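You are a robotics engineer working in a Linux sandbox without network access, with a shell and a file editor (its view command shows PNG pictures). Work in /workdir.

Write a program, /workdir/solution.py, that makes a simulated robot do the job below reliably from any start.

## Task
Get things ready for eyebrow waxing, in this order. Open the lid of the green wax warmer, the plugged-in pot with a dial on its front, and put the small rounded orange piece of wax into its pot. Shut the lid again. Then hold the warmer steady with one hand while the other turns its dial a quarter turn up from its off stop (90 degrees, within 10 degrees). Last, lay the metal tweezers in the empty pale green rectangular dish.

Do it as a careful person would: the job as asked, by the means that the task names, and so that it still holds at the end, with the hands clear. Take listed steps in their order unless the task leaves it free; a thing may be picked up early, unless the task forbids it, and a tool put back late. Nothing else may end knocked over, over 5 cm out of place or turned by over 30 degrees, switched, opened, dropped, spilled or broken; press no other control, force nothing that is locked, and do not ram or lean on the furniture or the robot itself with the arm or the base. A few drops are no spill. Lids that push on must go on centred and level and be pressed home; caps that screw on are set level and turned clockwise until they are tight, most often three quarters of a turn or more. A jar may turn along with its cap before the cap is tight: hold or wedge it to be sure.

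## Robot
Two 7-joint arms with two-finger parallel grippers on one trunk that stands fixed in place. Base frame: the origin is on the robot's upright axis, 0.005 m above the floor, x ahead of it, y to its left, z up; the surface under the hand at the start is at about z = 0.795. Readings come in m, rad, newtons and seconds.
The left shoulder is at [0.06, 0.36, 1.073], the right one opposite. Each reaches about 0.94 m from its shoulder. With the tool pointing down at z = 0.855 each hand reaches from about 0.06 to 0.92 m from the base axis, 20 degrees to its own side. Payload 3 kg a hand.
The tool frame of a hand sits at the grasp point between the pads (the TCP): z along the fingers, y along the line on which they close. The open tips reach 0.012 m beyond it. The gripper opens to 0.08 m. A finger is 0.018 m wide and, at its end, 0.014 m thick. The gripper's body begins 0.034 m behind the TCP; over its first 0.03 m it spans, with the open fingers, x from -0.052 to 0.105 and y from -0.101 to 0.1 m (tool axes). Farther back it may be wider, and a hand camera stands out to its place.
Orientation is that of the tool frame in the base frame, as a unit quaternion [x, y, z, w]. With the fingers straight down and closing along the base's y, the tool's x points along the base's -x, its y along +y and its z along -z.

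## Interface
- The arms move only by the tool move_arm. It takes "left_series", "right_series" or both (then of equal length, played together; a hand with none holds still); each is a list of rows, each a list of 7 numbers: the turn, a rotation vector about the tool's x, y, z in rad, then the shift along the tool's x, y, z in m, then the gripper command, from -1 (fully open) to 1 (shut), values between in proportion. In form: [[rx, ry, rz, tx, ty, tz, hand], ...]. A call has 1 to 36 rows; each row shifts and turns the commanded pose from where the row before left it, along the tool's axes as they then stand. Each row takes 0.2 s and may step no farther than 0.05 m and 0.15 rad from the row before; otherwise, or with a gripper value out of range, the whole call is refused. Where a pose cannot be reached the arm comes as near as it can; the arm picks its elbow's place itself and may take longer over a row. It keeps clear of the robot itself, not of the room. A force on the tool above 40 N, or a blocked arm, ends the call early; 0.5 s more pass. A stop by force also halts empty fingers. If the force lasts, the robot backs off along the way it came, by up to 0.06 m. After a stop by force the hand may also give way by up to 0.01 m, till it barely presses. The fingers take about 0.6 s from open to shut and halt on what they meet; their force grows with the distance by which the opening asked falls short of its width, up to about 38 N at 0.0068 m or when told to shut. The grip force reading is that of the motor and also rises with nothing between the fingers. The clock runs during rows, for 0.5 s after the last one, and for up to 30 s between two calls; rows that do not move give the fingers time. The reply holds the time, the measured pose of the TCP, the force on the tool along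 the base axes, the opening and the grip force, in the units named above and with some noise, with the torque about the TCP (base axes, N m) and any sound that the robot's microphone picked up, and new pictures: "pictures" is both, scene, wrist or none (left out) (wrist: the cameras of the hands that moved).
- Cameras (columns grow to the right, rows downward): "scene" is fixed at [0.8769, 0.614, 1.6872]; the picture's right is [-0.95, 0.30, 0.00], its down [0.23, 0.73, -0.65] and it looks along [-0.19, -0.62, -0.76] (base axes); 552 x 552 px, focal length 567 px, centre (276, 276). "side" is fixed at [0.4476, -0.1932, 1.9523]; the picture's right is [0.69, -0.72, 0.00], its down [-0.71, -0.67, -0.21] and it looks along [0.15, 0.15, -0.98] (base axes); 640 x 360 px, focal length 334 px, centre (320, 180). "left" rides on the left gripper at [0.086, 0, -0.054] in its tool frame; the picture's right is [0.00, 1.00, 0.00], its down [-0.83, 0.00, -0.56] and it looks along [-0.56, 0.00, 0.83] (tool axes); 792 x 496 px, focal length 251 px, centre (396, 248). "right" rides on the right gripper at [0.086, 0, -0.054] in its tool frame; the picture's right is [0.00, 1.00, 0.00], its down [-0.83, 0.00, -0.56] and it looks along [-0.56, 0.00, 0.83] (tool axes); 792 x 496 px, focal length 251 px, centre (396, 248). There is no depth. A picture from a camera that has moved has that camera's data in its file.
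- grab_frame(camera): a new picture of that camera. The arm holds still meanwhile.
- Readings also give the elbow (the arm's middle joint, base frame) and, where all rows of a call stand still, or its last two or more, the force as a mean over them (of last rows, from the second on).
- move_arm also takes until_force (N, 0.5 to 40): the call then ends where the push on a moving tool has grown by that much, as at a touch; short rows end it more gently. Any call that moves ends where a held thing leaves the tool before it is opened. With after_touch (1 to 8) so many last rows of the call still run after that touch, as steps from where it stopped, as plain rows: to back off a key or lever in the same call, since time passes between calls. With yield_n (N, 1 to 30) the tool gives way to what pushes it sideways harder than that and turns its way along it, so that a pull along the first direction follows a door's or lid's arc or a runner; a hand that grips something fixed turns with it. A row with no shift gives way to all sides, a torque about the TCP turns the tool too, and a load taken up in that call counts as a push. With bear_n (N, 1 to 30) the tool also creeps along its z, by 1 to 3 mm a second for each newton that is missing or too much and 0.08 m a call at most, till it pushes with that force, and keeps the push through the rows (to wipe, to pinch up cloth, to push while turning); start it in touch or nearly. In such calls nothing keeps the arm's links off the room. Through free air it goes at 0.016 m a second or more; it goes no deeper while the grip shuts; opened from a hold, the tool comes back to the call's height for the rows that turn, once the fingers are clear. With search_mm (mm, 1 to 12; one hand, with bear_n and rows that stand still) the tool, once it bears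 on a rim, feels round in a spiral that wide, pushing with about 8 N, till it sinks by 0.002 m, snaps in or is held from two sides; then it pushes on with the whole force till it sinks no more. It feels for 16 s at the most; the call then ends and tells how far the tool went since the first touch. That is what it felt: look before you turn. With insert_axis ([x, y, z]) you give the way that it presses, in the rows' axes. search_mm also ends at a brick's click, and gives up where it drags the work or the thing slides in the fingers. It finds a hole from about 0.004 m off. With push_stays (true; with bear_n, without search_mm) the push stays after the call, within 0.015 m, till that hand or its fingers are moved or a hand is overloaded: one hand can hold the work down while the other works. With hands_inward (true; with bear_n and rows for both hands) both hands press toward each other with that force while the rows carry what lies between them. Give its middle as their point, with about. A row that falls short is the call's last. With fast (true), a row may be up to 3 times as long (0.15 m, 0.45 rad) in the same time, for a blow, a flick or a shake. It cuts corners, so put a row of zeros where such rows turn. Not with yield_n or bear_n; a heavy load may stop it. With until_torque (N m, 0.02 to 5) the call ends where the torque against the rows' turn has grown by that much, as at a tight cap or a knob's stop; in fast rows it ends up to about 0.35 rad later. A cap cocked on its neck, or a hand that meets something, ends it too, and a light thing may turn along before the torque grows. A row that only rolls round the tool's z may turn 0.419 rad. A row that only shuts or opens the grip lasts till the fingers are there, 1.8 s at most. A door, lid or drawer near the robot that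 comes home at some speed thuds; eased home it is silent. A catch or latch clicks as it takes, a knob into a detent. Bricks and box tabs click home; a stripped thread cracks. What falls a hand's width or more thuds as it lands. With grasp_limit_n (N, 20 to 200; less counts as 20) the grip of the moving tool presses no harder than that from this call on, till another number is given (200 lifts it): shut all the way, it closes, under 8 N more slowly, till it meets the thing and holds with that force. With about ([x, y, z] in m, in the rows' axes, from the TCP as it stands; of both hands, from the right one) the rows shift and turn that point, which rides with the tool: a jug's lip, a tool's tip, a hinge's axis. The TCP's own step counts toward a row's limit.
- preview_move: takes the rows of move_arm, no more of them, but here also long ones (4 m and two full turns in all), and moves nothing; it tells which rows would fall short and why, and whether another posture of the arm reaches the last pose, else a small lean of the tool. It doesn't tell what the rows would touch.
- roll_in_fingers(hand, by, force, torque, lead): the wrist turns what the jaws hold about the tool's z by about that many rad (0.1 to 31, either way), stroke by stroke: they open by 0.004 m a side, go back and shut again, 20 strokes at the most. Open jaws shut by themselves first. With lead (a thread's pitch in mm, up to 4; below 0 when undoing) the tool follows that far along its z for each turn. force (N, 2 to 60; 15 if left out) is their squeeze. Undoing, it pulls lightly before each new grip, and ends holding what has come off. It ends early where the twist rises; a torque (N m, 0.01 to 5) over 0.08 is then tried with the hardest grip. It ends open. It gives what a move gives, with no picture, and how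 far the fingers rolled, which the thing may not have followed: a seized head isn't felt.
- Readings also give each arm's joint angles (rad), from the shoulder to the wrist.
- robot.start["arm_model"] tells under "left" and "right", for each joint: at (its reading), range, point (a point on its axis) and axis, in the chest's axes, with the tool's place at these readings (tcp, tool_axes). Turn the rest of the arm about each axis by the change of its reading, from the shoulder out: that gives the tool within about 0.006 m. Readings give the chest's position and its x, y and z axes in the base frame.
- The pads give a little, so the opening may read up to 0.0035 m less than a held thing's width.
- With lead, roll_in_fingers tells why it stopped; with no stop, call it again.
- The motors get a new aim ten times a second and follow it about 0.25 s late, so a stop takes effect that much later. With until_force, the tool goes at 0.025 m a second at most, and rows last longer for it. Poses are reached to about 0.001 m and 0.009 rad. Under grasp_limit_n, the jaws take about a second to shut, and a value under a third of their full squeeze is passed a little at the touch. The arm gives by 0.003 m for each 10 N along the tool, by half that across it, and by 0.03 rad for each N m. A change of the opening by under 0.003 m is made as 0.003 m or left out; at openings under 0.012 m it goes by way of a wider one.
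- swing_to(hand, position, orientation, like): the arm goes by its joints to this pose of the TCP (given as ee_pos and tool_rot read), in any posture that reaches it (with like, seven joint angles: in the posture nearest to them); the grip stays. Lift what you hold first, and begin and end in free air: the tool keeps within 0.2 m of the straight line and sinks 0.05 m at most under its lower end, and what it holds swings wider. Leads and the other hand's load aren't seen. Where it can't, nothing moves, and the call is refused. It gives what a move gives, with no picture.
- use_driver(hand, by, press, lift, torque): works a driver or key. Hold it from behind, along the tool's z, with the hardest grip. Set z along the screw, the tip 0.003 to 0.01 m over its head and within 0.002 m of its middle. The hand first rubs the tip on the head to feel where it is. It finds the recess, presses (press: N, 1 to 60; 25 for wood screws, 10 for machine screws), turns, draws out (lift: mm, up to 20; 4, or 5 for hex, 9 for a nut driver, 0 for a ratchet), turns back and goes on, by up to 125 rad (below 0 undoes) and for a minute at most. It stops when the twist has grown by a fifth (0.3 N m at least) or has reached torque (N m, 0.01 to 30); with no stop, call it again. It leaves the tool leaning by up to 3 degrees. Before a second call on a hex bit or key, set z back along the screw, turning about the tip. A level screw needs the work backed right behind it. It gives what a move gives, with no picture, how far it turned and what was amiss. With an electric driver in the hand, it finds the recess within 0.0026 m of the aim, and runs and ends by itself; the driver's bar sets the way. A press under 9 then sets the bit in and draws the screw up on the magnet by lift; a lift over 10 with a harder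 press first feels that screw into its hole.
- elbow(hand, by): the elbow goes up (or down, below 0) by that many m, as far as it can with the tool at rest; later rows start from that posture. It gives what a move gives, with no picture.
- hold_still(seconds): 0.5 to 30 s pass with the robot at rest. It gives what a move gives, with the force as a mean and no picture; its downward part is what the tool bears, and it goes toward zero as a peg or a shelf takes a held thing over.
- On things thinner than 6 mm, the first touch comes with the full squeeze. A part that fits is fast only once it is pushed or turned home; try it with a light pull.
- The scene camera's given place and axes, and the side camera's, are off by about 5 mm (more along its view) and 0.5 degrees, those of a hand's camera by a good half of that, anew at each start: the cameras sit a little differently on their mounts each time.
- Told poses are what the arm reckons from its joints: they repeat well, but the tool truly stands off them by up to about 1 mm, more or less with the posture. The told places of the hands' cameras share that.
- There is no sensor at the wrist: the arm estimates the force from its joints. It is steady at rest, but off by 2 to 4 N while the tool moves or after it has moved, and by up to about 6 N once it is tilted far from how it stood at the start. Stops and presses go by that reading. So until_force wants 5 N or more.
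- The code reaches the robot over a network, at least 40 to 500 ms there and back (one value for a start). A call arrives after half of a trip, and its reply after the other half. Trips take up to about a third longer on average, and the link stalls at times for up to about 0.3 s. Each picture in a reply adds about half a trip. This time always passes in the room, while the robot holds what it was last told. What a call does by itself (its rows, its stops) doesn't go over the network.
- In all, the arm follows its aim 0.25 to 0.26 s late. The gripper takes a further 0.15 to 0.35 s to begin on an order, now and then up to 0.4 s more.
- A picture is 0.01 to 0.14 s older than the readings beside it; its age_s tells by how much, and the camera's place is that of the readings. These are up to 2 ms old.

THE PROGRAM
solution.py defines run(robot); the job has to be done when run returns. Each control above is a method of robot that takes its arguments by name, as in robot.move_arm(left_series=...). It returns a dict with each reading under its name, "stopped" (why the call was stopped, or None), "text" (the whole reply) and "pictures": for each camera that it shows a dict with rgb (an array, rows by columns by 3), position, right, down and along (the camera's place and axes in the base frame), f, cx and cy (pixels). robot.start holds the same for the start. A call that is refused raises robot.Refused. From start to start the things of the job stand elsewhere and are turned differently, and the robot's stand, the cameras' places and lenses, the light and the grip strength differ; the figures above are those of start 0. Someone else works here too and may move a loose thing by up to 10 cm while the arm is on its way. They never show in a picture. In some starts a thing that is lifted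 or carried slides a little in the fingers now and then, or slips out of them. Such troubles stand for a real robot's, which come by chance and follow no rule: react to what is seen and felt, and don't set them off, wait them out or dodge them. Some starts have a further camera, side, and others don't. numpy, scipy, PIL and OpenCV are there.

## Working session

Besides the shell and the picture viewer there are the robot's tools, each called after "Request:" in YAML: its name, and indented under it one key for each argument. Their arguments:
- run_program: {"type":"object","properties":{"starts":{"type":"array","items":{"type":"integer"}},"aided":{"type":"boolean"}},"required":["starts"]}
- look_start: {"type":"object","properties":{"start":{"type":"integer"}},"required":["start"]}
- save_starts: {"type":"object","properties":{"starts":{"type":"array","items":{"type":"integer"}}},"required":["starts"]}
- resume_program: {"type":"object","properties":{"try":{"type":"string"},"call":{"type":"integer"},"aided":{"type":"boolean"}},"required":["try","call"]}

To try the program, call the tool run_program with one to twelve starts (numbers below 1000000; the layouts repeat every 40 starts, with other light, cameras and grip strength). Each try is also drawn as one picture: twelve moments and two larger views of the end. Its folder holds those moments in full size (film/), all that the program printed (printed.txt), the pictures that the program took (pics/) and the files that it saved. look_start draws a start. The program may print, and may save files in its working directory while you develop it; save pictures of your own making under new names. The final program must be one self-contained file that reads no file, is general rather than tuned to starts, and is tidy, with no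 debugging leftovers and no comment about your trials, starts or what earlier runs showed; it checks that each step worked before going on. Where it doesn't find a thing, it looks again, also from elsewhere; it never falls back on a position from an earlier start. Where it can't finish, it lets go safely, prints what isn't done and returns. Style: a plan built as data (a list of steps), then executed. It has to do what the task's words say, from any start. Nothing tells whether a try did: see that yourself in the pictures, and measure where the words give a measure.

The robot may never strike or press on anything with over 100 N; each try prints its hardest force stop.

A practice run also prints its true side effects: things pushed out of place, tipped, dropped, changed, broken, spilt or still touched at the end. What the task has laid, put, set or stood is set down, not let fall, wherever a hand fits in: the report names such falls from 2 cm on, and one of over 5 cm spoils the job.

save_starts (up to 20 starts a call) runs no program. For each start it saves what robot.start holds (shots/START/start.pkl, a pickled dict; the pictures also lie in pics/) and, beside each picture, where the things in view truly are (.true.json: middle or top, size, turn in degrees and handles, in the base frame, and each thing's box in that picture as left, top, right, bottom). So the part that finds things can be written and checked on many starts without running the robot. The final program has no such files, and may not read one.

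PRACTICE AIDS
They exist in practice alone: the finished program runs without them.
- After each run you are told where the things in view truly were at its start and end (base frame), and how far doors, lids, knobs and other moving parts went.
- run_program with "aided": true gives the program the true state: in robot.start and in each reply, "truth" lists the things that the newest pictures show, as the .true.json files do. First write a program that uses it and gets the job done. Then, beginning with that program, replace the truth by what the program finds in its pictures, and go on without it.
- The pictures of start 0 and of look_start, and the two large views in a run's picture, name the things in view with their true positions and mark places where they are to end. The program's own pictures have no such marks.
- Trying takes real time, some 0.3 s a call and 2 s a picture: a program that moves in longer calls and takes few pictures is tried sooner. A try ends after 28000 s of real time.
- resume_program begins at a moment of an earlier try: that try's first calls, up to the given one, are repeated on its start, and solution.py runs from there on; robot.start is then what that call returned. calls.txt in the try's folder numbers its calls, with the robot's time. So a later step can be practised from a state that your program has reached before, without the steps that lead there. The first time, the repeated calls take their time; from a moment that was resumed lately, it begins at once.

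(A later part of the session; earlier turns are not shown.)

```bash
cd /workdir && cat build.sh && wc -l src/* && cat src/a_head.py src/b_view.py src/c_warmer.py
```

```text
#!/bin/bash
# build.sh [final|dev] [experiment]
cd /workdir
if [ "$1" = final ]; then cat src/[a-y]_*.py > solution.py; else cat src/[a-y]_*.py $2 dev/z_dev.py > solution.py; fi
python -m py_compile solution.py && wc -l solution.py
  146 src/a_head.py
  118 src/b_view.py
  103 src/c_warmer.py
   93 src/d_things.py
  106 src/e_arm.py
  190 src/f_body.py
  401 src/g_job.py
   42 src/h_plan.py
 1199 total
"""Gets things ready for eyebrow waxing: wax into the warmer, dial up, tweezers into the dish.

Lengths are in m and angles in degrees, except for joint angles and rotation vectors.
"""
import itertools
from collections import namedtuple
from functools import partial

import cv2
import numpy as np
from scipy import ndimage
from scipy.spatial.distance import cdist
from scipy.spatial.transform import Rotation

HANDS = ("left", "right")
SIDE = {"left": 1, "right": -1}
OTHER = {"left": "right", "right": "left"}
X, Y, Z = np.eye(3)
JAW, TIP, GRIP = 0.08, 0.012, 20
ROUGH_COUNTER = 0.795
PAD_OUTLINE = np.array([[9, 1, 9.4], [9, 9.1, 9.4], [9, 8.8, -5.8], [-9, 8.5, -5], [-9, 1, -5]]) / 1000
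NEAR_POSTURE = 0.15
SEED_SPREAD = np.array([0.9, 0.6, 0.9, 0.2, 1.1, 0.6, 1.4])

# Balls round the robot: (x, y, z, radius) in tool axes; (toward elbow, inward, radius) from the wrist.
FINGER_BALLS = [(0, side * y, z, r) for side in (1, -1)
                for y, z, r in ((0.007, 0.004, 0.01), (0.013, -0.012, 0.01), (0.016, -0.026, 0.012))]
HAND_BALLS = ([(0, y, z, 0.023) for y in np.linspace(-0.081, 0.081, 7) for z in (-0.057, -0.09)]
              + [(x, y, -0.041, 0.008) for x in (-0.013, 0.013) for y in np.linspace(-0.093, 0.093, 9)]
              + [(0, 0.072, -0.13, 0.022), (0, -0.072, -0.13, 0.022), (-0.039, 0, -0.058, 0.02), (-0.039, 0, -0.072, 0.02),
                 (0.093, 0, -0.064, 0.025), (0.068, 0, -0.075, 0.01), (0.045, 0, -0.085, 0.01)])
WRIST_BALLS = [(0, 0, z, r) for z, r in ((-0.25, 0.045), (-0.21, 0.048), (-0.17, 0.046), (-0.14, 0.046))]
FOREARM_BALLS = [(0.36, 0, 0.06), (0.29, 0, 0.06), (0.23, 0.005, 0.058), (0.18, 0.035, 0.048),
                 (0.13, 0.065, 0.04), (0.07, 0.085, 0.04), (0, 0.08, 0.053), (0, 0.04, 0.05)]

# The warmer, in its own frame: origin under its axis, x toward its back, z up.
BODY_RADIUS, SHOULDER_Z, RIM_RADIUS, RIM_Z = 0.075, 0.078, 0.066, 0.0985
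PROFILE = [(BODY_RADIUS, 0.01), (BODY_RADIUS, SHOULDER_Z), (RIM_RADIUS, RIM_Z)]
SHOULDER_NORMAL = np.array([0.91, 0.0, 0.41])
LID_RADIUS, LID_Z, LID_TOP = 0.064, 0.101, 0.12
POT_RADIUS, POT_FLOOR = 0.052, 0.056
PANEL_X, PANEL_HALF, PANEL_LOW, PANEL_HIGH = -0.082, 0.0434, 0.0095, 0.069
LAMPS, LAMP_RADIUS = np.array([[-0.0815, -0.0326, 0.0411], [-0.0815, -0.0326, 0.0542]]), 0.0032
DIAL_FACE, DIAL_RADIUS = np.array([-0.0964, 0.0105, 0.0417]), 0.011
HINGE, TAB_REACH, TAB_WIDTH = np.array([0.0685, 0.0, 0.1012]), 0.141, 0.030
HOLD_POINT, HOLD_FORCE = np.array([0.0695, 0.0, 0.089]), 8
WARMER_LEAST = 0.37
LID_GOALS, LID_OPEN, LID_SHUT, LID_HOME = (94, 90, 86, 82, 78), 72.0, 3.0, -1.5
DIAL_GOAL, DIAL_TOLERANCE = 90.0, 5.0
STATIONS = [(0.55, 0.2, 0.485), (0.5, 0.2, 0.455), (0.5, 0.265, 0.455)]
LOOKOUTS = [(0.42, 0.22, 0.34), (0.56, 0.19, 0.28), (0.37, 0.42, 0.28), (0.68, 0.24, 0.36)]
LEANS = [(-16, 16), (-20, 4), (-4, 20), (-24, -5), (5, 24)]
TAB_OPENING, WAX_OPENING, HOLD_OPENING, DIAL_OPENING, TWEEZERS_OPENING = 0.048, 0.052, 0.016, 0.036, 0.036

WAX_RADIUS, WAX_HEIGHT = 0.016, 0.018
TWEEZERS_LENGTH, TWEEZERS_HEIGHT = 0.091, 0.006
DISH_LENGTH, DISH_WIDTH, DISH_HEIGHT, DISH_FLOOR = 0.130, 0.095, 0.018, 0.0045


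class Trouble(Exception):
    """A step did not work out; it may be tried again."""


class Lost(Trouble):
    """The warmer has to be found anew."""


# ---------------------------------------------------------------- geometry

def unit(v):
    v = np.asarray(v, float)
    return v / (np.linalg.norm(v, axis=-1, keepdims=True) + 1e-12)


def spin(axis, degrees):
    """Rotation matrices about one unit axis, for an angle or an array of angles."""
    k = np.cross(np.eye(3), axis)
    a = np.radians(degrees)[..., None, None]
    return np.eye(3) + np.sin(a) * k + (1 - np.cos(a)) * (k @ k)


def aim(heading=0.0, tilt=0.0, roll=0.0):
    """Tool axes, tilted from straight down toward the heading; at roll 0 the camera trails below."""
    return spin(Z, heading) @ spin(Y, 180.0 - tilt) @ spin(Z, roll)


def wrap(degrees):
    return (degrees + 180.0) % 360.0 - 180.0


def bearing(v):
    return np.degrees(np.arctan2(v[..., 1], v[..., 0]))


def place(poses, points):
    """Points of a thing's frame in the base frame, for one pose (x, y, z, yaw) or many."""
    poses, points = np.asarray(poses, float), np.asarray(points, float)
    turned = points @ np.swapaxes(spin(Z, poses[..., 3]), -1, -2)
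    return turned + (poses[:3] if poses.ndim == 1 else poses[:, None, :3])


def has_moved(before, after, symmetry=360):
    turned = abs(wrap((after[3] - before[3]) * 360 / symmetry)) * symmetry / 360 if symmetry else 0
    return np.linalg.norm(after[:2] - before[:2]) > 0.015 or turned > 12


def ring(centre, radius, u, v, count=16):
    a = np.linspace(0, 2 * np.pi, count, endpoint=False)[:, None]
    return np.asarray(centre) + radius * (np.cos(a) * u + np.sin(a) * v)


def strokes(corners, count=1, closed=False):
    """An outline as short strokes, count to a side: rows 2i and 2i + 1 are the ends of one."""
    corners = np.asarray(corners, float)
    ends = np.roll(corners, -1, 0) if closed else corners[1:]
    t = ((np.arange(count)[:, None] + [0.45, 0.55]) / count).reshape(-1, 1)
    return np.concatenate([a + t * (b - a) for a, b in zip(corners, ends)])


def level_grid(centre, reach, pitch, z):
    """Points on a level rectangle; x grows along the first axis, y along the second."""
    x, y = (np.arange(c - r, c + r, pitch) for c, r in zip(centre, reach))
    return np.dstack(np.broadcast_arrays(x[:, None], y, z))


def peaks(image, size, count):
    """Flat indices of the highest local maxima."""
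    tops = np.flatnonzero(image == ndimage.maximum_filter(image, size))
    return tops[np.argsort(-image.ravel()[tops])[:count]]


def climb(score, start, spread, rounds=12, samples=160):
    """Maximises a score that rates many parameter vectors at once (cross-entropy search)."""
    rng = np.random.default_rng(0)
    mean, root = np.array(start, float), np.diag(np.asarray(spread, float))
    best = mean
    for _ in range(rounds):
        trial = mean + rng.standard_normal((samples, len(root))) @ root
        trial[0], trial[1] = best, mean
        rating = score(trial)
        elite = trial[np.argsort(-rating)[:samples // 7]]
        root = (elite - (mean + elite.mean(0)) / 2) / np.sqrt(len(elite))
        best, mean = elite[0], elite.mean(0)
    return best, float(rating.max())


# ---------------------------------------------------------------- pictures

class View:
    """A picture with its camera. Channels: log brightness, redness and yellowness."""

    def __init__(self, picture, position, axes, hand_points=()):
        self.position, self.axes, self.f = position, axes, picture["f"]
        self.centre = np.array([picture["cx"], picture["cy"]]) - 0.5
        r, g, b = np.moveaxis(np.log(picture["rgb"].astype(np.float32) + 12), 2, 0)
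        self.blurs = {0: np.dstack([(r + g + b) / 3, r - g, (r + g) / 2 - b])}
        self.free = np.ones(r.shape, np.float32)
        for part in hand_points:
            hull = cv2.convexHull(np.round(self.project(part)).astype(np.int32))
            cv2.fillConvexPoly(self.free, hull, 0)

    def image(self, blur):
        if blur not in self.blurs:
            self.blurs[blur] = cv2.GaussianBlur(self.blurs[0], (0, 0), blur)
        return self.blurs[blur]

    def project(self, points):
        local = (points - self.position) @ self.axes
        return self.centre + self.f * local[..., :2] / np.maximum(local[..., 2:], 1e-3)

    def rays(self, pixels):
        flat = (np.asarray(pixels, float) - self.centre) / self.f
        return flat @ self.axes[:, :2].T + self.axes[:, 2]

    def on_level(self, pixels, z):
        rays = self.rays(pixels)
        return self.position + rays * (z - self.position[2]) / np.minimum(rays[..., 2:], -1e-3)

    @staticmethod
    def read(image, pixels, border=cv2.BORDER_REPLICATE):
        count = pixels.size // 2
        grid = np.resize(np.clip(pixels, -9, 9999).astype(np.float32), (count // 256 + 1, 256, 2))
        values = cv2.remap(image, grid, None, cv2.INTER_LINEAR, borderMode=border)
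        return values.reshape((-1,) + image.shape[2:])[:count].reshape(pixels.shape[:-1] + image.shape[2:])

    def colours(self, points, blur=1.0):
        return self.read(self.image(blur), self.project(points))

    def sees(self, points):
        return self.read(self.free, self.project(points), cv2.BORDER_CONSTANT)

    def steps(self, ends, blur=1.0):
        """The change of each channel across strokes, from their left to their right."""
        pixels = self.project(ends)
        first, second = pixels[..., 0::2, :], pixels[..., 1::2, :]
        across = unit(second - first)[..., ::-1] * [-blur, blur]
        middle, image = (first + second) / 2, self.image(blur)
        return self.read(image, middle + across) - self.read(image, middle - across)


def soft(value, scale):
    """Squashes into -1..1, so that no single strong edge rules a score."""
    return value / (np.abs(value) + scale)


def strength(steps):
    return np.sqrt(steps ** 2 @ np.array([1.0, 6.0, 2.0], np.float32))



def camera_axes(picture):
    return np.array([picture["right"], picture["down"], picture["along"]], float).T


def camera_offset(picture, tcp, tool, opening):
    """Where a hand camera truly sits, in its own axes from its told place, by the dark pads."""
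    axes = camera_axes(picture)
    view = View(picture, np.array(picture["position"]), axes)
    pad = PAD_OUTLINE + [0, opening / 2, 0]
    ends = tcp + np.vstack([strokes(pad[::-1], 8), strokes(pad * [1, -1, 1], 8)]) @ tool.T
    offset = np.zeros(3)
    for blur, spread in ((5.0, 0.004), (1.2, 0.001)):
        def score(trial):
            return soft(view.steps(ends - (trial @ axes.T)[:, None], blur)[..., 0], 0.6).mean(1)
        offset, _ = climb(score, offset, [spread] * 3, 8, 120)
    return offset


def hand_view(picture, offset, tcp, tool, opening):
    """The view of a hand camera, with the hand's own parts masked."""
    axes = camera_axes(picture)
    profile = [(-0.001, 0.012), (0.016, 0.012), (0.029, -0.022), (0.029, -0.036), (0.002, -0.036), (-0.001, -0.006)]
    parts = [[(x, side * (opening / 2 + y), z) for x in (-0.011, 0.011) for y, z in profile] for side in (1, -1)]
    parts.append([(x, y, z) for x in (-0.02, 0.02) for y in (-0.2, 0.2) for z in (-0.031, -0.06)])
    return View(picture, np.array(picture["position"]) + axes @ offset, axes, [tcp + part @ tool.T for part in parts])


def stereo_points(view, others, low, high):
    """Points on the edges and marks of a view, by sweeping level planes through nearby views."""
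    def detail(v):
        return (v.image(0.8) - v.image(3.0)) * np.float32([1, 2, 1.2])

    own, theirs = detail(view), [detail(other) for other in others]
    size = own.shape[1::-1]
    marked = cv2.blur(np.abs(own).sum(2), (3, 3))
    rows, columns = np.nonzero((marked > max(0.06, 2.5 * np.median(marked))) & (view.free > 0))
    corners = np.float32([[0, 0], [size[0], 0], [size[0], size[1] / 2], [0, size[1] / 2]])
    eye = view.position[2]
    levels = eye - 1 / np.arange(1 / (eye - low), 1 / (eye - high), 0.06)
    cost = np.zeros((len(levels), len(rows)), np.float32)
    for i, level in enumerate(levels):
        for other, image in zip(others, theirs):
            warp = cv2.getPerspectiveTransform(np.float32(other.project(view.on_level(corners, level))), corners)
            differs = cv2.transform(cv2.absdiff(own, cv2.warpPerspective(image, warp, size)), np.ones((1, 3)))
            cost[i] += cv2.blur(differs, (7, 7))[rows, columns] / len(others)
    best = np.clip(cost.argmin(0), 1, len(levels) - 2)
    below, least, above = (cost[best + k, np.arange(len(best))] for k in (-1, 0, 1))
    rival = np.where(np.abs(np.arange(len(levels))[:, None] - best) > 3, cost, 9).min(0)
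    sure = (least < 0.7 * rival) & (least < 0.6 * cv2.blur(marked, (7, 7))[rows, columns])
    sure &= least <= np.minimum(below, above)
    exact = best + (below - above) / (2 * (np.maximum(below, above) - least) + 1e-6)
    heights = np.interp(exact, np.arange(len(levels)), levels)
    return view.on_level(np.c_[columns, rows], heights[:, None])[sure]


# ---------------------------------------------------------------- finding the warmer

def lid_points(points, angle):
    """Points of the shut lid as they stand at an opening angle (or many), in the warmer's frame."""
    return (np.asarray(points) - HINGE) @ np.swapaxes(spin(Y, angle), -1, -2) + HINGE


def dial_contrast(view, poses, blur):
    """How much greener and darker the dial is than the panel on both sides of it."""
    face = DIAL_FACE + [[0, 0.006, 0], [0, 0.004, -0.004], [0, 0, -0.005], [0.006, 0, DIAL_RADIUS]]
    panel = [[PANEL_X, DIAL_FACE[1] + y, z] for y, z in ((0.022, 0.04), (-0.024, 0.035), (0.01, 0.064))]
    colours = view.colours(place(poses, np.vstack([face, panel])), blur)
    change = (colours[:, 4:] - colours[:, :4].mean(1, keepdims=True)).min(1)
    return np.minimum(soft(change[:, 0], 0.1), soft(change[:, 1], 0.04))


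def warmer_score(view, poses, blur):
    """How well warmer poses fit a view, from 0 to 1: dial, lamps, panel and the body's outline."""
    def steps(ends):
        return view.steps(place(poses, ends), blur)

    lamps = np.vstack([strokes(ring(lamp, LAMP_RADIUS, Z, Y, 6), closed=True) for lamp in LAMPS])
    knob = strokes(ring(DIAL_FACE, DIAL_RADIUS, Y, -Z, 12)[:7])
    corners = [[PANEL_X, y * PANEL_HALF, z] for y, z in ((-1, PANEL_HIGH), (-1, PANEL_LOW), (1, PANEL_LOW), (1, PANEL_HIGH))]
    panel = steps(strokes(corners, 5))
    eye = view.position - poses[0, :3]
    outline = []
    for side, (low, high) in itertools.product((1, -1), zip(PROFILE, PROFILE[1:])):
        slope = (low[0] - high[0]) / (high[1] - low[1])
        cosine = np.clip((low[0] - slope * (eye[2] - low[1])) / np.hypot(*eye[:2]), -1, 1)
        out = spin(Z, bearing(eye) + side * np.degrees(np.arccos(cosine))) @ X
        outline.append(strokes([r * out + z * Z for r, z in (low, high)], 4))
    body = view.steps(np.vstack(outline) + poses[:, None, :3], blur)
    dark_or_lit = np.abs(soft(steps(lamps)[..., 0], 0.08).reshape(-1, 2, 6).mean(2))
    terms = [dial_contrast(view, poses, blur), dark_or_lit.mean(1),
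             soft(steps(knob)[..., 1], 0.04).mean(1), soft(panel[:, 5:10, 0], 0.15).mean(1) / 2,
             soft(strength(panel), 0.15).mean(1) / 2, soft(strength(body), 0.15).mean(1) * 2]
    return sum(terms) / 6


def fit_warmer(views, pose, spread, blurs=(2.0, 0.9)):
    """Refines a warmer pose in the views that show its panel; gives the pose and its score."""
    marks = place(pose, np.vstack([LAMPS, DIAL_FACE]))
    views = [view for view in views if view.sees(marks).all()]
    quality = 0.0
    for blur in blurs if views else ():
        def about_dial(trial):
            poses = pose + trial
            poses[:, :3] += place(pose, DIAL_FACE) + trial[:, :3] - place(poses, [DIAL_FACE])[:, 0]
            return poses
        change, quality = climb(lambda trial: np.mean([warmer_score(v, about_dial(trial), blur) for v in views], 0),
                                np.zeros(4), spread, 10, 140)
        pose, spread = about_dial(change[None])[0], np.minimum(spread, [0.003, 0.002, 0.002, 2])
    return pose, quality


def find_warmer(views, counter, around=None, level_known=False):
    """Tries the warmer at every green spot at dial height; gives the best pose and its score."""
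    centre, reach, pitch = ((0.7, 0.0), (0.3, 0.5), 0.004) if around is None else (around[:2], (0.22, 0.16), 0.003)
    grid = level_grid(centre, reach, pitch, counter)
    poses = np.c_[grid.reshape(-1, 3), np.full(grid[..., 0].size, 0.0 if around is None else around[3])]
    guesses = [] if around is None else [around]
    for view in views[-2:]:
        contrast = dial_contrast(view, poses, 1.0) * view.sees(place(poses, [DIAL_FACE]))[:, 0]
        guesses += [poses[i] for i in peaks(contrast.reshape(grid.shape[:2]), 9, 4 if around is None else 2)]
    height = 0.005 if around is None else 0.0015 * (not level_known)
    return max((fit_warmer(views, guess, [0.007, 0.003, height, 9]) for guess in guesses), key=lambda fit: fit[1])


def lid_angle(views, pose):
    """The lid's opening angle, by the outlines of its rim and its pale tab."""
    angles = np.arange(-2.0, 104.0, 0.25)
    rim = strokes(ring([0, 0, LID_Z], LID_RADIUS, X, Y, 36), closed=True)
    tab = strokes([[x, y * 0.0147, LID_Z] for x, y in ((-0.065, 1), (-0.0775, 1), (-0.0775, -1), (-0.065, -1))], 4)
    spots = [[x, y, LID_Z] for x, y in ((-0.071, 0.009), (-0.071, -0.009), (-0.052, 0.026), (-0.052, -0.026))]
    score = 0.0
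    for view in views:
        for ends in (rim, tab):
            points = place(pose, lid_points(ends, angles))
            score += (soft(strength(view.steps(points, 1.2)), 0.1) * view.sees(points[:, ::2])).mean(1)
        colours = view.colours(place(pose, lid_points(spots, angles)))
        paler = (colours[:, :2] - colours[:, 2:]) @ [0, 1, -0.5]
        score += 0.5 * soft(paler.min(1), 0.08)
    return float(angles[np.argmax(score)])


def dial_angle(view, pose):
    """How far the dial's red pointer stands clockwise from straight up, or None if it is not seen."""
    ticks = np.arange(-0.012, 0.0121, 0.0003)
    right, up = np.meshgrid(ticks, ticks)
    points = place(pose, DIAL_FACE + np.dstack([0 * up, -right, up]))
    face = np.hypot(right, up) < 0.0098
    red = view.colours(points, 0.7)[..., 1]
    red = red - np.median(red[face])
    if red[face].max() < 0.15 or not view.sees(points)[face].all():
        return None
    weight = np.maximum(red - 0.4 * red[face].max(), 0)[face]
    spots = np.c_[up[face], right[face]]
    line = np.linalg.eigh(np.cov(spots.T, aweights=weight))[1][:, 1]
    middle = unit(weight @ spots)
    return float(bearing(2 * line * np.sign(line @ middle) + middle))
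```

```bash
cd /workdir && cat src/d_things.py src/e_arm.py
```

```text
# ---------------------------------------------------------------- finding the loose things

Shape = namedtuple("Shape", "name outline line margin level symmetry feature least sure thinnest")


def orange(plan, pitch, usual):
    reddish = np.clip((plan[..., 1] - max(usual[1], 0.1)) / 0.08 + 0.25, 0, 1)
    return np.clip((plan[..., 2] - usual[2]) / 0.6, 0, 1) * reddish


def thin_marks(plan, pitch, usual):
    coarse = np.uint8(np.clip((plan - usual) * 80 + 128.5, 0, 255))
    ground = (cv2.medianBlur(coarse, int(0.012 / pitch) * 2 + 1) - np.float32(128)) / 80 + usual
    return cv2.GaussianBlur(soft(strength(plan - ground) ** 1.5, 0.12), (0, 0), 0.0009 / pitch)


def bright_lines(plan, pitch, usual):
    return soft(plan[..., 0] - cv2.GaussianBlur(plan[..., 0], (0, 0), 0.003 / pitch), 0.12)


def rounded_box(length, width, radius, z):
    arc = ring([0, 0, z], radius, X, Y, 16)
    corners = [arc[(4 * k + np.arange(5)) % 16] + [x * (length / 2 - radius), y * (width / 2 - radius), 0]
               for k, (x, y) in enumerate(((1, 1), (-1, 1), (-1, -1), (1, -1)))]
    return np.vstack(corners + [corners[0][:1]])


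WAX = Shape("wax", np.vstack([ring([0, 0, z], WAX_RADIUS, X, Y) for z in (0.003, WAX_HEIGHT - 0.003)]),
            None, 0.010, WAX_HEIGHT / 2, 0, orange, 0.7, 0.8, 0.01)
TWEEZERS = Shape("tweezers", np.array([[45, 6, 3], [21, 8, 3], [-45, 0, 3], [21, -8, 3], [45, -6, 3]]) / 1000,
                 0.0042, 0.011, 0.003, 360, thin_marks, 0.62, 0.72, 0.002)
DISH = Shape("dish", rounded_box(DISH_LENGTH - 0.0035, DISH_WIDTH - 0.0035, 0.010, DISH_HEIGHT - 0.001),
             0.0036, 0.006, DISH_HEIGHT - 0.001, 180, bright_lines, 0.45, 0.52, None)


def stencil(shape, turn, pitch, eye):
    """How a shape shows in a plan of its level seen from eye, and the surroundings that count."""
    points = place([0, 0, 0, turn], shape.outline)
    flat = eye[:2] + (points - eye)[:, :2] * (eye[2] - shape.level) / (eye[2] - points[:, 2:])
    half, fine = int((np.abs(flat).max() + shape.margin) / pitch) + 2, 4
    spots = np.int32(np.round((flat[:, ::-1] / pitch + half + 0.5) * fine - 0.5))
    figure, window = np.zeros((2, (2 * half + 1) * fine, (2 * half + 1) * fine), np.float32)
    hull = cv2.convexHull(spots)
    if shape.line:
        cv2.polylines(figure, [spots], False, 1, round(shape.line / pitch * fine))
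    else:
        cv2.fillConvexPoly(figure, hull, 1)
    figure = cv2.GaussianBlur(figure, (0, 0), 0.001 / pitch * fine)
    cv2.fillConvexPoly(window, hull, 1)
    cv2.polylines(window, [hull], True, 1, round(2 * shape.margin / pitch * fine))
    return [cv2.resize(image, (2 * half + 1,) * 2, interpolation=cv2.INTER_AREA) for image in (figure, window)]


def match(shape, views, floor, centre, reach, pitch, turns, eye):
    """Correlates a shape with a plan made from views; gives the grid, scores and best turns."""
    grid = level_grid(centre, reach, pitch, floor + shape.level)
    image, total = 0.0, 1e-9
    for view in views:
        seen = cv2.erode(view.sees(grid), np.ones((5, 5)))
        weight = seen / np.linalg.norm(grid - view.position, axis=2) ** 6
        usual = np.median(view.blurs[0][::8, ::8][view.free[::8, ::8] > 0], 0)
        image, total = image + weight * shape.feature(view.colours(grid, 0.6), pitch, usual), total + weight
    image, scores = np.float32(image / total), []
    for turn in turns:
        figure, window = stencil(shape, turn, pitch, eye)
        if shape.feature is bright_lines:
            figure = bright_lines(0.3 * figure[..., None], pitch, None)
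        window /= window.sum()
        figure -= (figure * window).sum()
        mean, square, product = (cv2.filter2D(a, -1, b, borderType=cv2.BORDER_CONSTANT)
                                 for a, b in ((image, window), (image ** 2, window), (image, figure * window)))
        scores.append(product / np.sqrt((square - mean ** 2 + 0.08 ** 2) * (figure ** 2 * window).sum()))
    return grid.reshape(-1, 3), np.max(scores, 0), np.asarray(turns)[np.argmax(scores, 0)].ravel()


def find_shape(shape, views, floor, centre=(0.55, 0.0), reach=(0.36, 0.68), doubted=()):
    """The best pose (x, y, z, yaw) of a shape that lies on a floor, and its score from 0 to 1."""
    turns = np.arange(0, shape.symmetry or 1, shape.symmetry / 45 or 1)
    grid, scores, turned = match(shape, views, floor, centre, reach, 0.002, turns, 9 * Z)
    fits = []
    for i in peaks(scores, 15, 3):
        outline = place([*grid[i, :2], floor, turned[i]], shape.outline)
        view = max(views, key=lambda v: v.sees(outline).mean() ** 3 / np.linalg.norm(v.position - grid[i]))
        span = np.abs(shape.outline).max() + 0.045
        turns = turned[i] + np.arange(-6, 6.1, 1.5) if shape.symmetry else [0]
        spots, score, turn = match(shape, [view], floor, grid[i, :2], (span, span), 0.001, turns,
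                                   view.position - [*grid[i, :2], floor])
        best = score.argmax()
        doubt = 0.1 * sum(np.linalg.norm(spot[:2] - spots[best, :2]) < 0.015 for spot in doubted)
        fits.append((np.array([*spots[best, :2], floor, turn[best]]), float(score.max() - doubt)))
    return max(fits, key=lambda fit: fit[1])


# ---------------------------------------------------------------- arms and room

class Arm:
    """Kinematics of one arm, with its links, hand and fingers as balls, for many postures at once."""

    def __init__(self, start, hand):
        model = start["arm_model"][hand]
        chest, origin = np.array(start["chest axes"]), np.array(start["chest position"])
        self.at, (self.low, self.high) = np.array(model["at"]), np.array(model["range"]).T
        self.points, self.axes = model["point"] @ chest + origin, unit(model["axis"] @ chest)
        self.tcp = model["tcp"] @ chest + origin
        self.tool_axes = Rotation.from_matrix((model["tool_axes"] @ chest).T).as_matrix()
        shoulder, _, upper, elbow, wrist, _, _ = self.points
        back = self.axes[4] * np.sign(self.axes[4] @ (elbow - wrist))
        inward = -SIDE[hand] * self.axes[5]
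        balls = [(2, shoulder + (upper - shoulder) * t, 0.06) for t in (0.4, 0.7)]
        balls += [(3, elbow + self.axes[3] * t, 0.062) for t in (-0.05, 0.05)]
        balls += [(4, wrist + back * t + inward * u, r) for t, u, r in FOREARM_BALLS]
        balls += [(5, wrist - inward * 0.01, 0.056), (5, (wrist + self.tcp - 0.207 * self.tool_axes[:, 2]) / 2, 0.052)]
        balls += [(6, self.tcp + self.tool_axes @ ball[:3], ball[3]) for ball in WRIST_BALLS + HAND_BALLS + FINGER_BALLS]
        self.link, self.centres, self.radii = map(np.array, zip(*balls))
        self.fingers = slice(-len(FINGER_BALLS), None)
        self.hand = slice(-len(HAND_BALLS + FINGER_BALLS), -len(FINGER_BALLS))
        self.links = slice(0, self.hand.start)

    def chain(self, q):
        turn, shift, turns, shifts = np.eye(3), np.zeros(3), [], []
        for i in range(7):
            joint = spin(self.axes[i], np.degrees(q[:, i] - self.at[i]))
            shift = shift + (turn @ (self.points[i] - joint @ self.points[i])[..., None])[..., 0]
            turn = turn @ joint
            turns.append(turn)
            shifts.append(shift)
        return np.stack(turns, 1), np.stack(shifts, 1)

    def tool(self, q):
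        turns, shifts = self.chain(q[None])
        return turns[0, 6] @ self.tcp + shifts[0, 6], turns[0, 6] @ self.tool_axes

    def balls(self, q, opening):
        turns, shifts = self.chain(q)
        centres = self.centres.copy()
        centres[self.fingers] += np.sign(FINGER_BALLS)[:, 1:2] * self.tool_axes[:, 1] * opening / 2
        return np.einsum("nkij,kj->nki", turns[:, self.link], centres) + shifts[:, self.link]

    def solve(self, q, position, axes, rounds=10):
        """Takes postures the shortest way to tool poses; gives them and which of them got there."""
        for _ in range(rounds):
            turns, shifts = self.chain(q)
            tcp = turns[:, 6] @ self.tcp + shifts[:, 6]
            twist = Rotation.from_matrix(axes @ np.swapaxes(turns[:, 6] @ self.tool_axes, 1, 2)).as_rotvec()
            error = np.c_[position - tcp, 0.3 * twist]
            reached = np.linalg.norm(error, axis=1) < 5e-4
            if reached.all():
                break
            along = np.einsum("nkij,kj->nki", turns, self.axes)
            lever = tcp[:, None] - np.einsum("nkij,kj->nki", turns, self.points) - shifts
            slopes = np.concatenate([np.cross(along, lever), 0.3 * along], 2)
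            step = (slopes @ np.linalg.solve(np.swapaxes(slopes, 1, 2) @ slopes + 1e-4 * np.eye(6), error[..., None]))[..., 0]
            q = np.clip(q + step / np.maximum(1, 2 * np.abs(step).max(1, keepdims=True)), self.low, self.high)
        return q, reached


def drum_distance(points, radius, low, high):
    """Distance from an upright cylinder about the origin; negative inside."""
    out = np.hypot(points[..., 0], points[..., 1]) - radius
    over = np.maximum(points[..., 2] - high, low - points[..., 2])
    return np.hypot(np.maximum(out, 0), np.maximum(over, 0)) + np.minimum(np.maximum(out, over), 0)


def warmer_distance(points, pose, lid):
    local = (points - pose[:3]) @ spin(Z, pose[3])
    slope = (np.hypot(local[..., 0], local[..., 1]) - RIM_RADIUS) * SHOULDER_NORMAL[0] + (local[..., 2] - RIM_Z) * SHOULDER_NORMAL[2]
    body = np.maximum(drum_distance(local, BODY_RADIUS, 0, RIM_Z), slope)
    cover = drum_distance((local - HINGE) @ spin(Y, lid) + HINGE + 0.007 * X, LID_RADIUS + 0.008, RIM_Z, LID_TOP - 0.003)
    panel = np.linalg.norm(local - np.clip(local, [PANEL_X, -PANEL_HALF, 0], [0, PANEL_HALF, PANEL_HIGH]), axis=-1)
    dial = np.linalg.norm(local - DIAL_FACE - 0.007 * X, axis=-1) - 0.013
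    return np.min([body, cover, panel, dial], 0)


class Clutter:
    """Distances from all that stands on the counter beside the warmer, out of stereo points."""

    PITCH = 0.008

    def __init__(self, points, warmer):
        grid = level_grid((0.65, 0), (0.5, 0.8), self.PITCH, warmer[2])
        self.origin = grid[0, 0]
        cells = np.int32(np.round((points - self.origin) / self.PITCH))
        count = np.zeros(grid.shape[:2] + (60,), np.float32)
        np.add.at(count, tuple(cells[((cells >= 0) & (cells < count.shape)).all(1)].T), 1)
        solid = (count > 1) & (ndimage.uniform_filter(count, 3) * 27 > 14)
        levels = np.arange(count.shape[2]) * self.PITCH
        height = (solid * levels).max(2)
        local = (grid - warmer[:3]) @ spin(Z, warmer[3])
        height[(height < 0.03) | (np.hypot(local[..., 0], local[..., 1]) < 0.115)] = 0
        # Smooth tops show no marks, so the appliances in the warmer's row count as tall and deep.
        row = np.where((local[..., 0] > -0.115) & (height > 0), np.maximum(height, LID_TOP), 0)
        row = np.maximum.accumulate(ndimage.grey_closing(row, (1, 13)), 0)
        self.height = np.where((row > 0.2) | (local[..., 0] > 0.17), 1.0, np.maximum(height, row))
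        self.field = np.float32(ndimage.distance_transform_edt(levels >= self.height[..., None]) - 1) * self.PITCH

    def distance(self, points):
        return ndimage.map_coordinates(self.field, np.moveaxis(points - self.origin, -1, 0) / self.PITCH, order=1, mode="nearest")
```

```bash
cd /workdir && cat src/f_body.py src/h_plan.py
```

```text
# ---------------------------------------------------------------- moving

Option = namedtuple("Option", "hand cost way detail postures", defaults=(None, None))


def between(start, end, step, turn):
    """Poses after start up to end, at most step m and turn rad apart."""
    twist = Rotation.from_matrix(start[1].T @ end[1]).as_rotvec()
    count = int(max(np.linalg.norm(end[0] - start[0]) / step, np.linalg.norm(twist) / turn)) + 1
    return [(start[0] + (end[0] - start[0]) * t, start[1] @ Rotation.from_rotvec(twist * t).as_matrix())
            for t in np.arange(1, count + 1) / count]


def shifted(pose, by):
    return pose[0] + by, pose[1]


def backed(pose, distance):
    return shifted(pose, -distance * pose[1][:, 2])


class Body:
    """The robot's calls and its newest readings."""

    def __init__(self, robot):
        self.robot, self.readings = robot, dict(robot.start)
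        self.arms = {hand: Arm(robot.start, hand) for hand in HANDS}
        self.asked = {hand: JAW for hand in HANDS}
        self.offsets = {}

    def call(self, name, **arguments):
        reply = getattr(self.robot, name)(**arguments)
        self.readings.update(reply)
        return reply

    def pose(self, hand):
        return np.array(self.readings[hand + "_ee_pos"]), Rotation.from_quat(self.readings[hand + "_tool_rot"]).as_matrix()

    def joints(self, hand):
        return np.array(self.readings[hand + "_joint angles"])

    def opening(self, hand):
        return self.readings[hand + "_grip_width"]

    def force(self, hand):
        return np.array(self.readings[hand + "_contact_force"])

    def look(self, camera):
        picture = self.call("grab_frame", camera=camera)["pictures"][camera]
        if camera not in HANDS:
            return View(picture, np.array(picture["position"]), camera_axes(picture))
        if camera not in self.offsets:
            self.offsets[camera] = camera_offset(picture, *self.pose(camera), self.opening(camera))
        return hand_view(picture, self.offsets[camera], *self.pose(camera), self.opening(camera))

    def play(self, hand, rows, **options):
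        grip = 1 - 2 * self.asked[hand] / JAW
        return self.call("move_arm", **{hand + "_series": [[*map(float, row), grip] for row in rows]}, **options)

    def jaws(self, hand, opening):
        if opening != self.asked[hand]:
            self.asked[hand] = min(opening, JAW)
            self.play(hand, np.zeros((1, 6)), grasp_limit_n=GRIP)
        return self.opening(hand)

    def move(self, hand, way, step=0.03, turn=0.12, **options):
        """Goes through poses in straight lines; tells whether it got to the last one unstopped."""
        poses = [self.pose(hand)]
        for pose in way:
            poses += between(poses[-1], pose, step, turn)
        rows = [np.r_[Rotation.from_matrix(a[1].T @ b[1]).as_rotvec(), (b[0] - a[0]) @ a[1]] for a, b in zip(poses, poses[1:])]
        for i in range(0, len(rows), 36):
            if self.play(hand, rows[i:i + 36], **options)["stopped"]:
                return False
        return np.linalg.norm(self.pose(hand)[0] - way[-1][0]) < 0.006

    def swing(self, hand, q):
        position, axes = self.arms[hand].tool(q)
        reply = self.call("swing_to", hand=hand, position=position.tolist(),
                          orientation=Rotation.from_matrix(axes).as_quat().tolist(), like=q.tolist())
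        return not reply["stopped"]


class Mover(Body):
    """Chooses hands, tool poses and postures that keep clear of the room and of the other arm."""

    def __init__(self, robot):
        super().__init__(robot)
        self.warmer, self.lid, self.clutter = None, 0.0, None

    def arms_crowding(self, hand, balls, theirs):
        """How near one arm's balls, in many postures, come to those of the other arm."""
        apart = (cdist(balls.reshape(-1, 3), theirs) - self.arms[OTHER[hand]].radii).min(1)
        return np.maximum(1.25 - (apart.reshape(len(balls), -1) - self.arms[hand].radii).min(1) / 0.04, 0)

    def crowding(self, hand, q, opening, touching=False, alone=False):
        """For each posture, how near its parts come to things: 0 with room to spare, over 1 in touch."""
        arm, other = self.arms[hand], OTHER[hand]
        balls = arm.balls(q, opening)
        theirs = self.arms[other].balls(self.joints(other)[None], self.opening(other))[0]
        loose = self.clutter.distance(balls) - arm.radii
        warmer = warmer_distance(balls, self.warmer, self.lid) - arm.radii
        exact = np.minimum(warmer, balls[..., 2] - self.warmer[2] - arm.radii)
        gaps = [(np.minimum(loose, exact)[:, arm.links] - 0.008) / 0.04,
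                (loose[:, arm.hand.start:] + 0.004) / 0.03, exact[:, arm.hand] / 0.008]
        if not touching:
            gaps.append(warmer[:, arm.fingers] / 0.02)
        return np.array([np.maximum(1 - gap.min(1), 0) for gap in gaps] + [self.arms_crowding(hand, balls, theirs) * (not alone)]).T

    def rank(self, options, opening=JAW, touching=False, alone=False, seeds=None):
        """The ways that an arm can follow, best first, with its postures. All have as many poses."""
        ranking, seeds = [], seeds or max(8, 240 // max(len(options), 6))
        for hand in sorted({option.hand for option in options}):
            arm, now = self.arms[hand], self.joints(hand)
            mine = [option for option in options if option.hand == hand]
            which = np.repeat(np.arange(len(mine)), seeds)
            q = np.clip(arm.at + np.random.default_rng(1).normal(size=(len(which), 7)) * SEED_SPREAD, arm.low, arm.high)
            q[::seeds] = now
            trace, worst = np.zeros((len(q), 0, 7)), 0.0
            for poses in zip(*[option.way for option in mine]):
                position, axes = (np.array(part)[which] for part in zip(*poses))
                q, reached = arm.solve(q, position, axes, 10 if trace.size else 25)
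                stiff = 1.15 - np.minimum(q - arm.low, arm.high - q).min(1) / 0.25
                worst = np.maximum(worst, np.c_[self.crowding(hand, q, opening, touching, alone), stiff])
                keep = reached & (worst.max(1) < 1)
                trace, q, worst, which = np.hstack([trace, q[:, None]])[keep], q[keep], worst[keep], which[keep]
                if not keep.any():
                    break
            strain = 0.1 * np.linalg.norm(trace[:, 0] - now, axis=1) + 0.05 * np.linalg.norm(trace[:, 0] - arm.at, axis=1)
            strain += 0.15 * (np.abs(trace[:, 0] - now).max(1) > NEAR_POSTURE)
            ranking += [mine[i]._replace(cost=mine[i].cost + extra, postures=postures)
                        for i, extra, postures in zip(which, strain + 2 * (worst ** 2).sum(1), trace)]
        return sorted(ranking, key=lambda option: option.cost)

    def travel(self, hand, goal):
        """Brings an arm into a posture, by way of raised ones where the direct way is crowded."""
        arm, now = self.arms[hand], self.joints(hand)
        if np.abs(goal - now).max() < 0.02:
            return

        def raised(q, by):
            position, axes = arm.tool(q)
            return arm.solve(q[None], position + by, axes)[0][0]

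        def cost(route):
            path = np.vstack([np.linspace(a, b, 15) for a, b in zip([now] + route, route)])
            crowding = self.crowding(hand, path, self.opening(hand))
            worse = np.maximum(crowding.max(0) - crowding[[0, -1]].max(0), 0)
            length = np.linalg.norm(np.diff(path, axis=0), axis=1).sum()
            return 100 * (worse[crowding.max(0) > 0.9] > 0.1).any() + 5 * worse.sum() + 0.3 * length + 0.1 * len(route)

        lifts = [0.08 * Z, 0.16 * Z - 0.08 * X, 0.2 * Z - 0.2 * X + 0.15 * SIDE[hand] * Y]
        outs, ins = ([[]] + [[raised(q, by)] for by in lifts] for q in (now, goal))
        route = min((a + b + c + [goal] for a in outs for b in ([], [arm.at]) for c in ins), key=cost)
        if cost(route) > 100:
            raise Trouble("no free way for the arm")
        for a, b in zip([now] + route, route):
            for q in np.linspace(a, b, int(np.abs(b - a)[:6].max() / 1.2) + 2)[1:]:
                near = np.abs(q - self.joints(hand)).max() < NEAR_POSTURE
                if not (self.move(hand, [arm.tool(q)]) if near else self.swing(hand, q)):
                    raise Trouble("the arm was stopped on its way")

    def best(self, options, opening, touching, alone=False):
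        ranking = self.rank(options, opening, touching, alone)
        if not ranking:
            raise Trouble("no arm gets there with room to spare")
        return ranking[0]

    def prefer(self, options, opening=JAW, touching=False):
        """The hand that suits best; the other one is taken out of its way."""
        hand = self.best(options, opening, touching, alone=True).hand
        self.park(OTHER[hand])
        return hand

    def go(self, options, opening=JAW, touching=False):
        """Chooses among ways and brings the hand to the first pose of the chosen one."""
        chosen = self.best(options, opening, touching)
        self.travel(chosen.hand, chosen.postures[0])
        return chosen

    def park(self, hand):
        rest = (np.array([0.38, 0.45 * SIDE[hand], self.warmer[2] + 0.38]), aim())
        if np.linalg.norm(self.pose(hand)[0] - rest[0]) > 0.03:
            self.go([Option(hand, 0, [rest])])

    def clear_hands(self):
        for hand in HANDS:
            self.park(hand)


# ---------------------------------------------------------------- the plan

Step = namedtuple("Step", "name action tries")

PLAN = [
    Step("find the wax warmer", Job.survey, 3),
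    Step("open the warmer's lid", Job.open_lid, 4),
    Step("put the wax into the pot", Job.load_wax, 6),
    Step("shut the lid", Job.shut_lid, 4),
    Step("hold the warmer and turn its dial a quarter turn", Job.turn_dial, 4),
    Step("lay the tweezers in the dish", Job.lay_tweezers, 6),
    Step("take the hands away", Job.clear_hands, 2),
]
GIVING_UP = [Step("set down what is held", Job.let_go, 2), PLAN[-1]]


def attempt(job, step):
    """Tries a step until it has worked or its tries are used up."""
    lost = False
    for _ in range(step.tries):
        try:
            if lost:
                job.survey()
                lost = False
            step.action(job)
            return True
        except (Trouble, job.robot.Refused) as trouble:
            print(f"{step.name}: {trouble}")
            lost = lost or isinstance(trouble, Lost)
    return False


def run(robot):
    job = Job(robot)
    for number, step in enumerate(PLAN):
        if not attempt(job, step):
            for last in GIVING_UP if job.clutter else []:
                attempt(job, last)
            print("Not done: " + "; ".join(left.name for left in PLAN[number:]))
            return
    print("Done.")
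```

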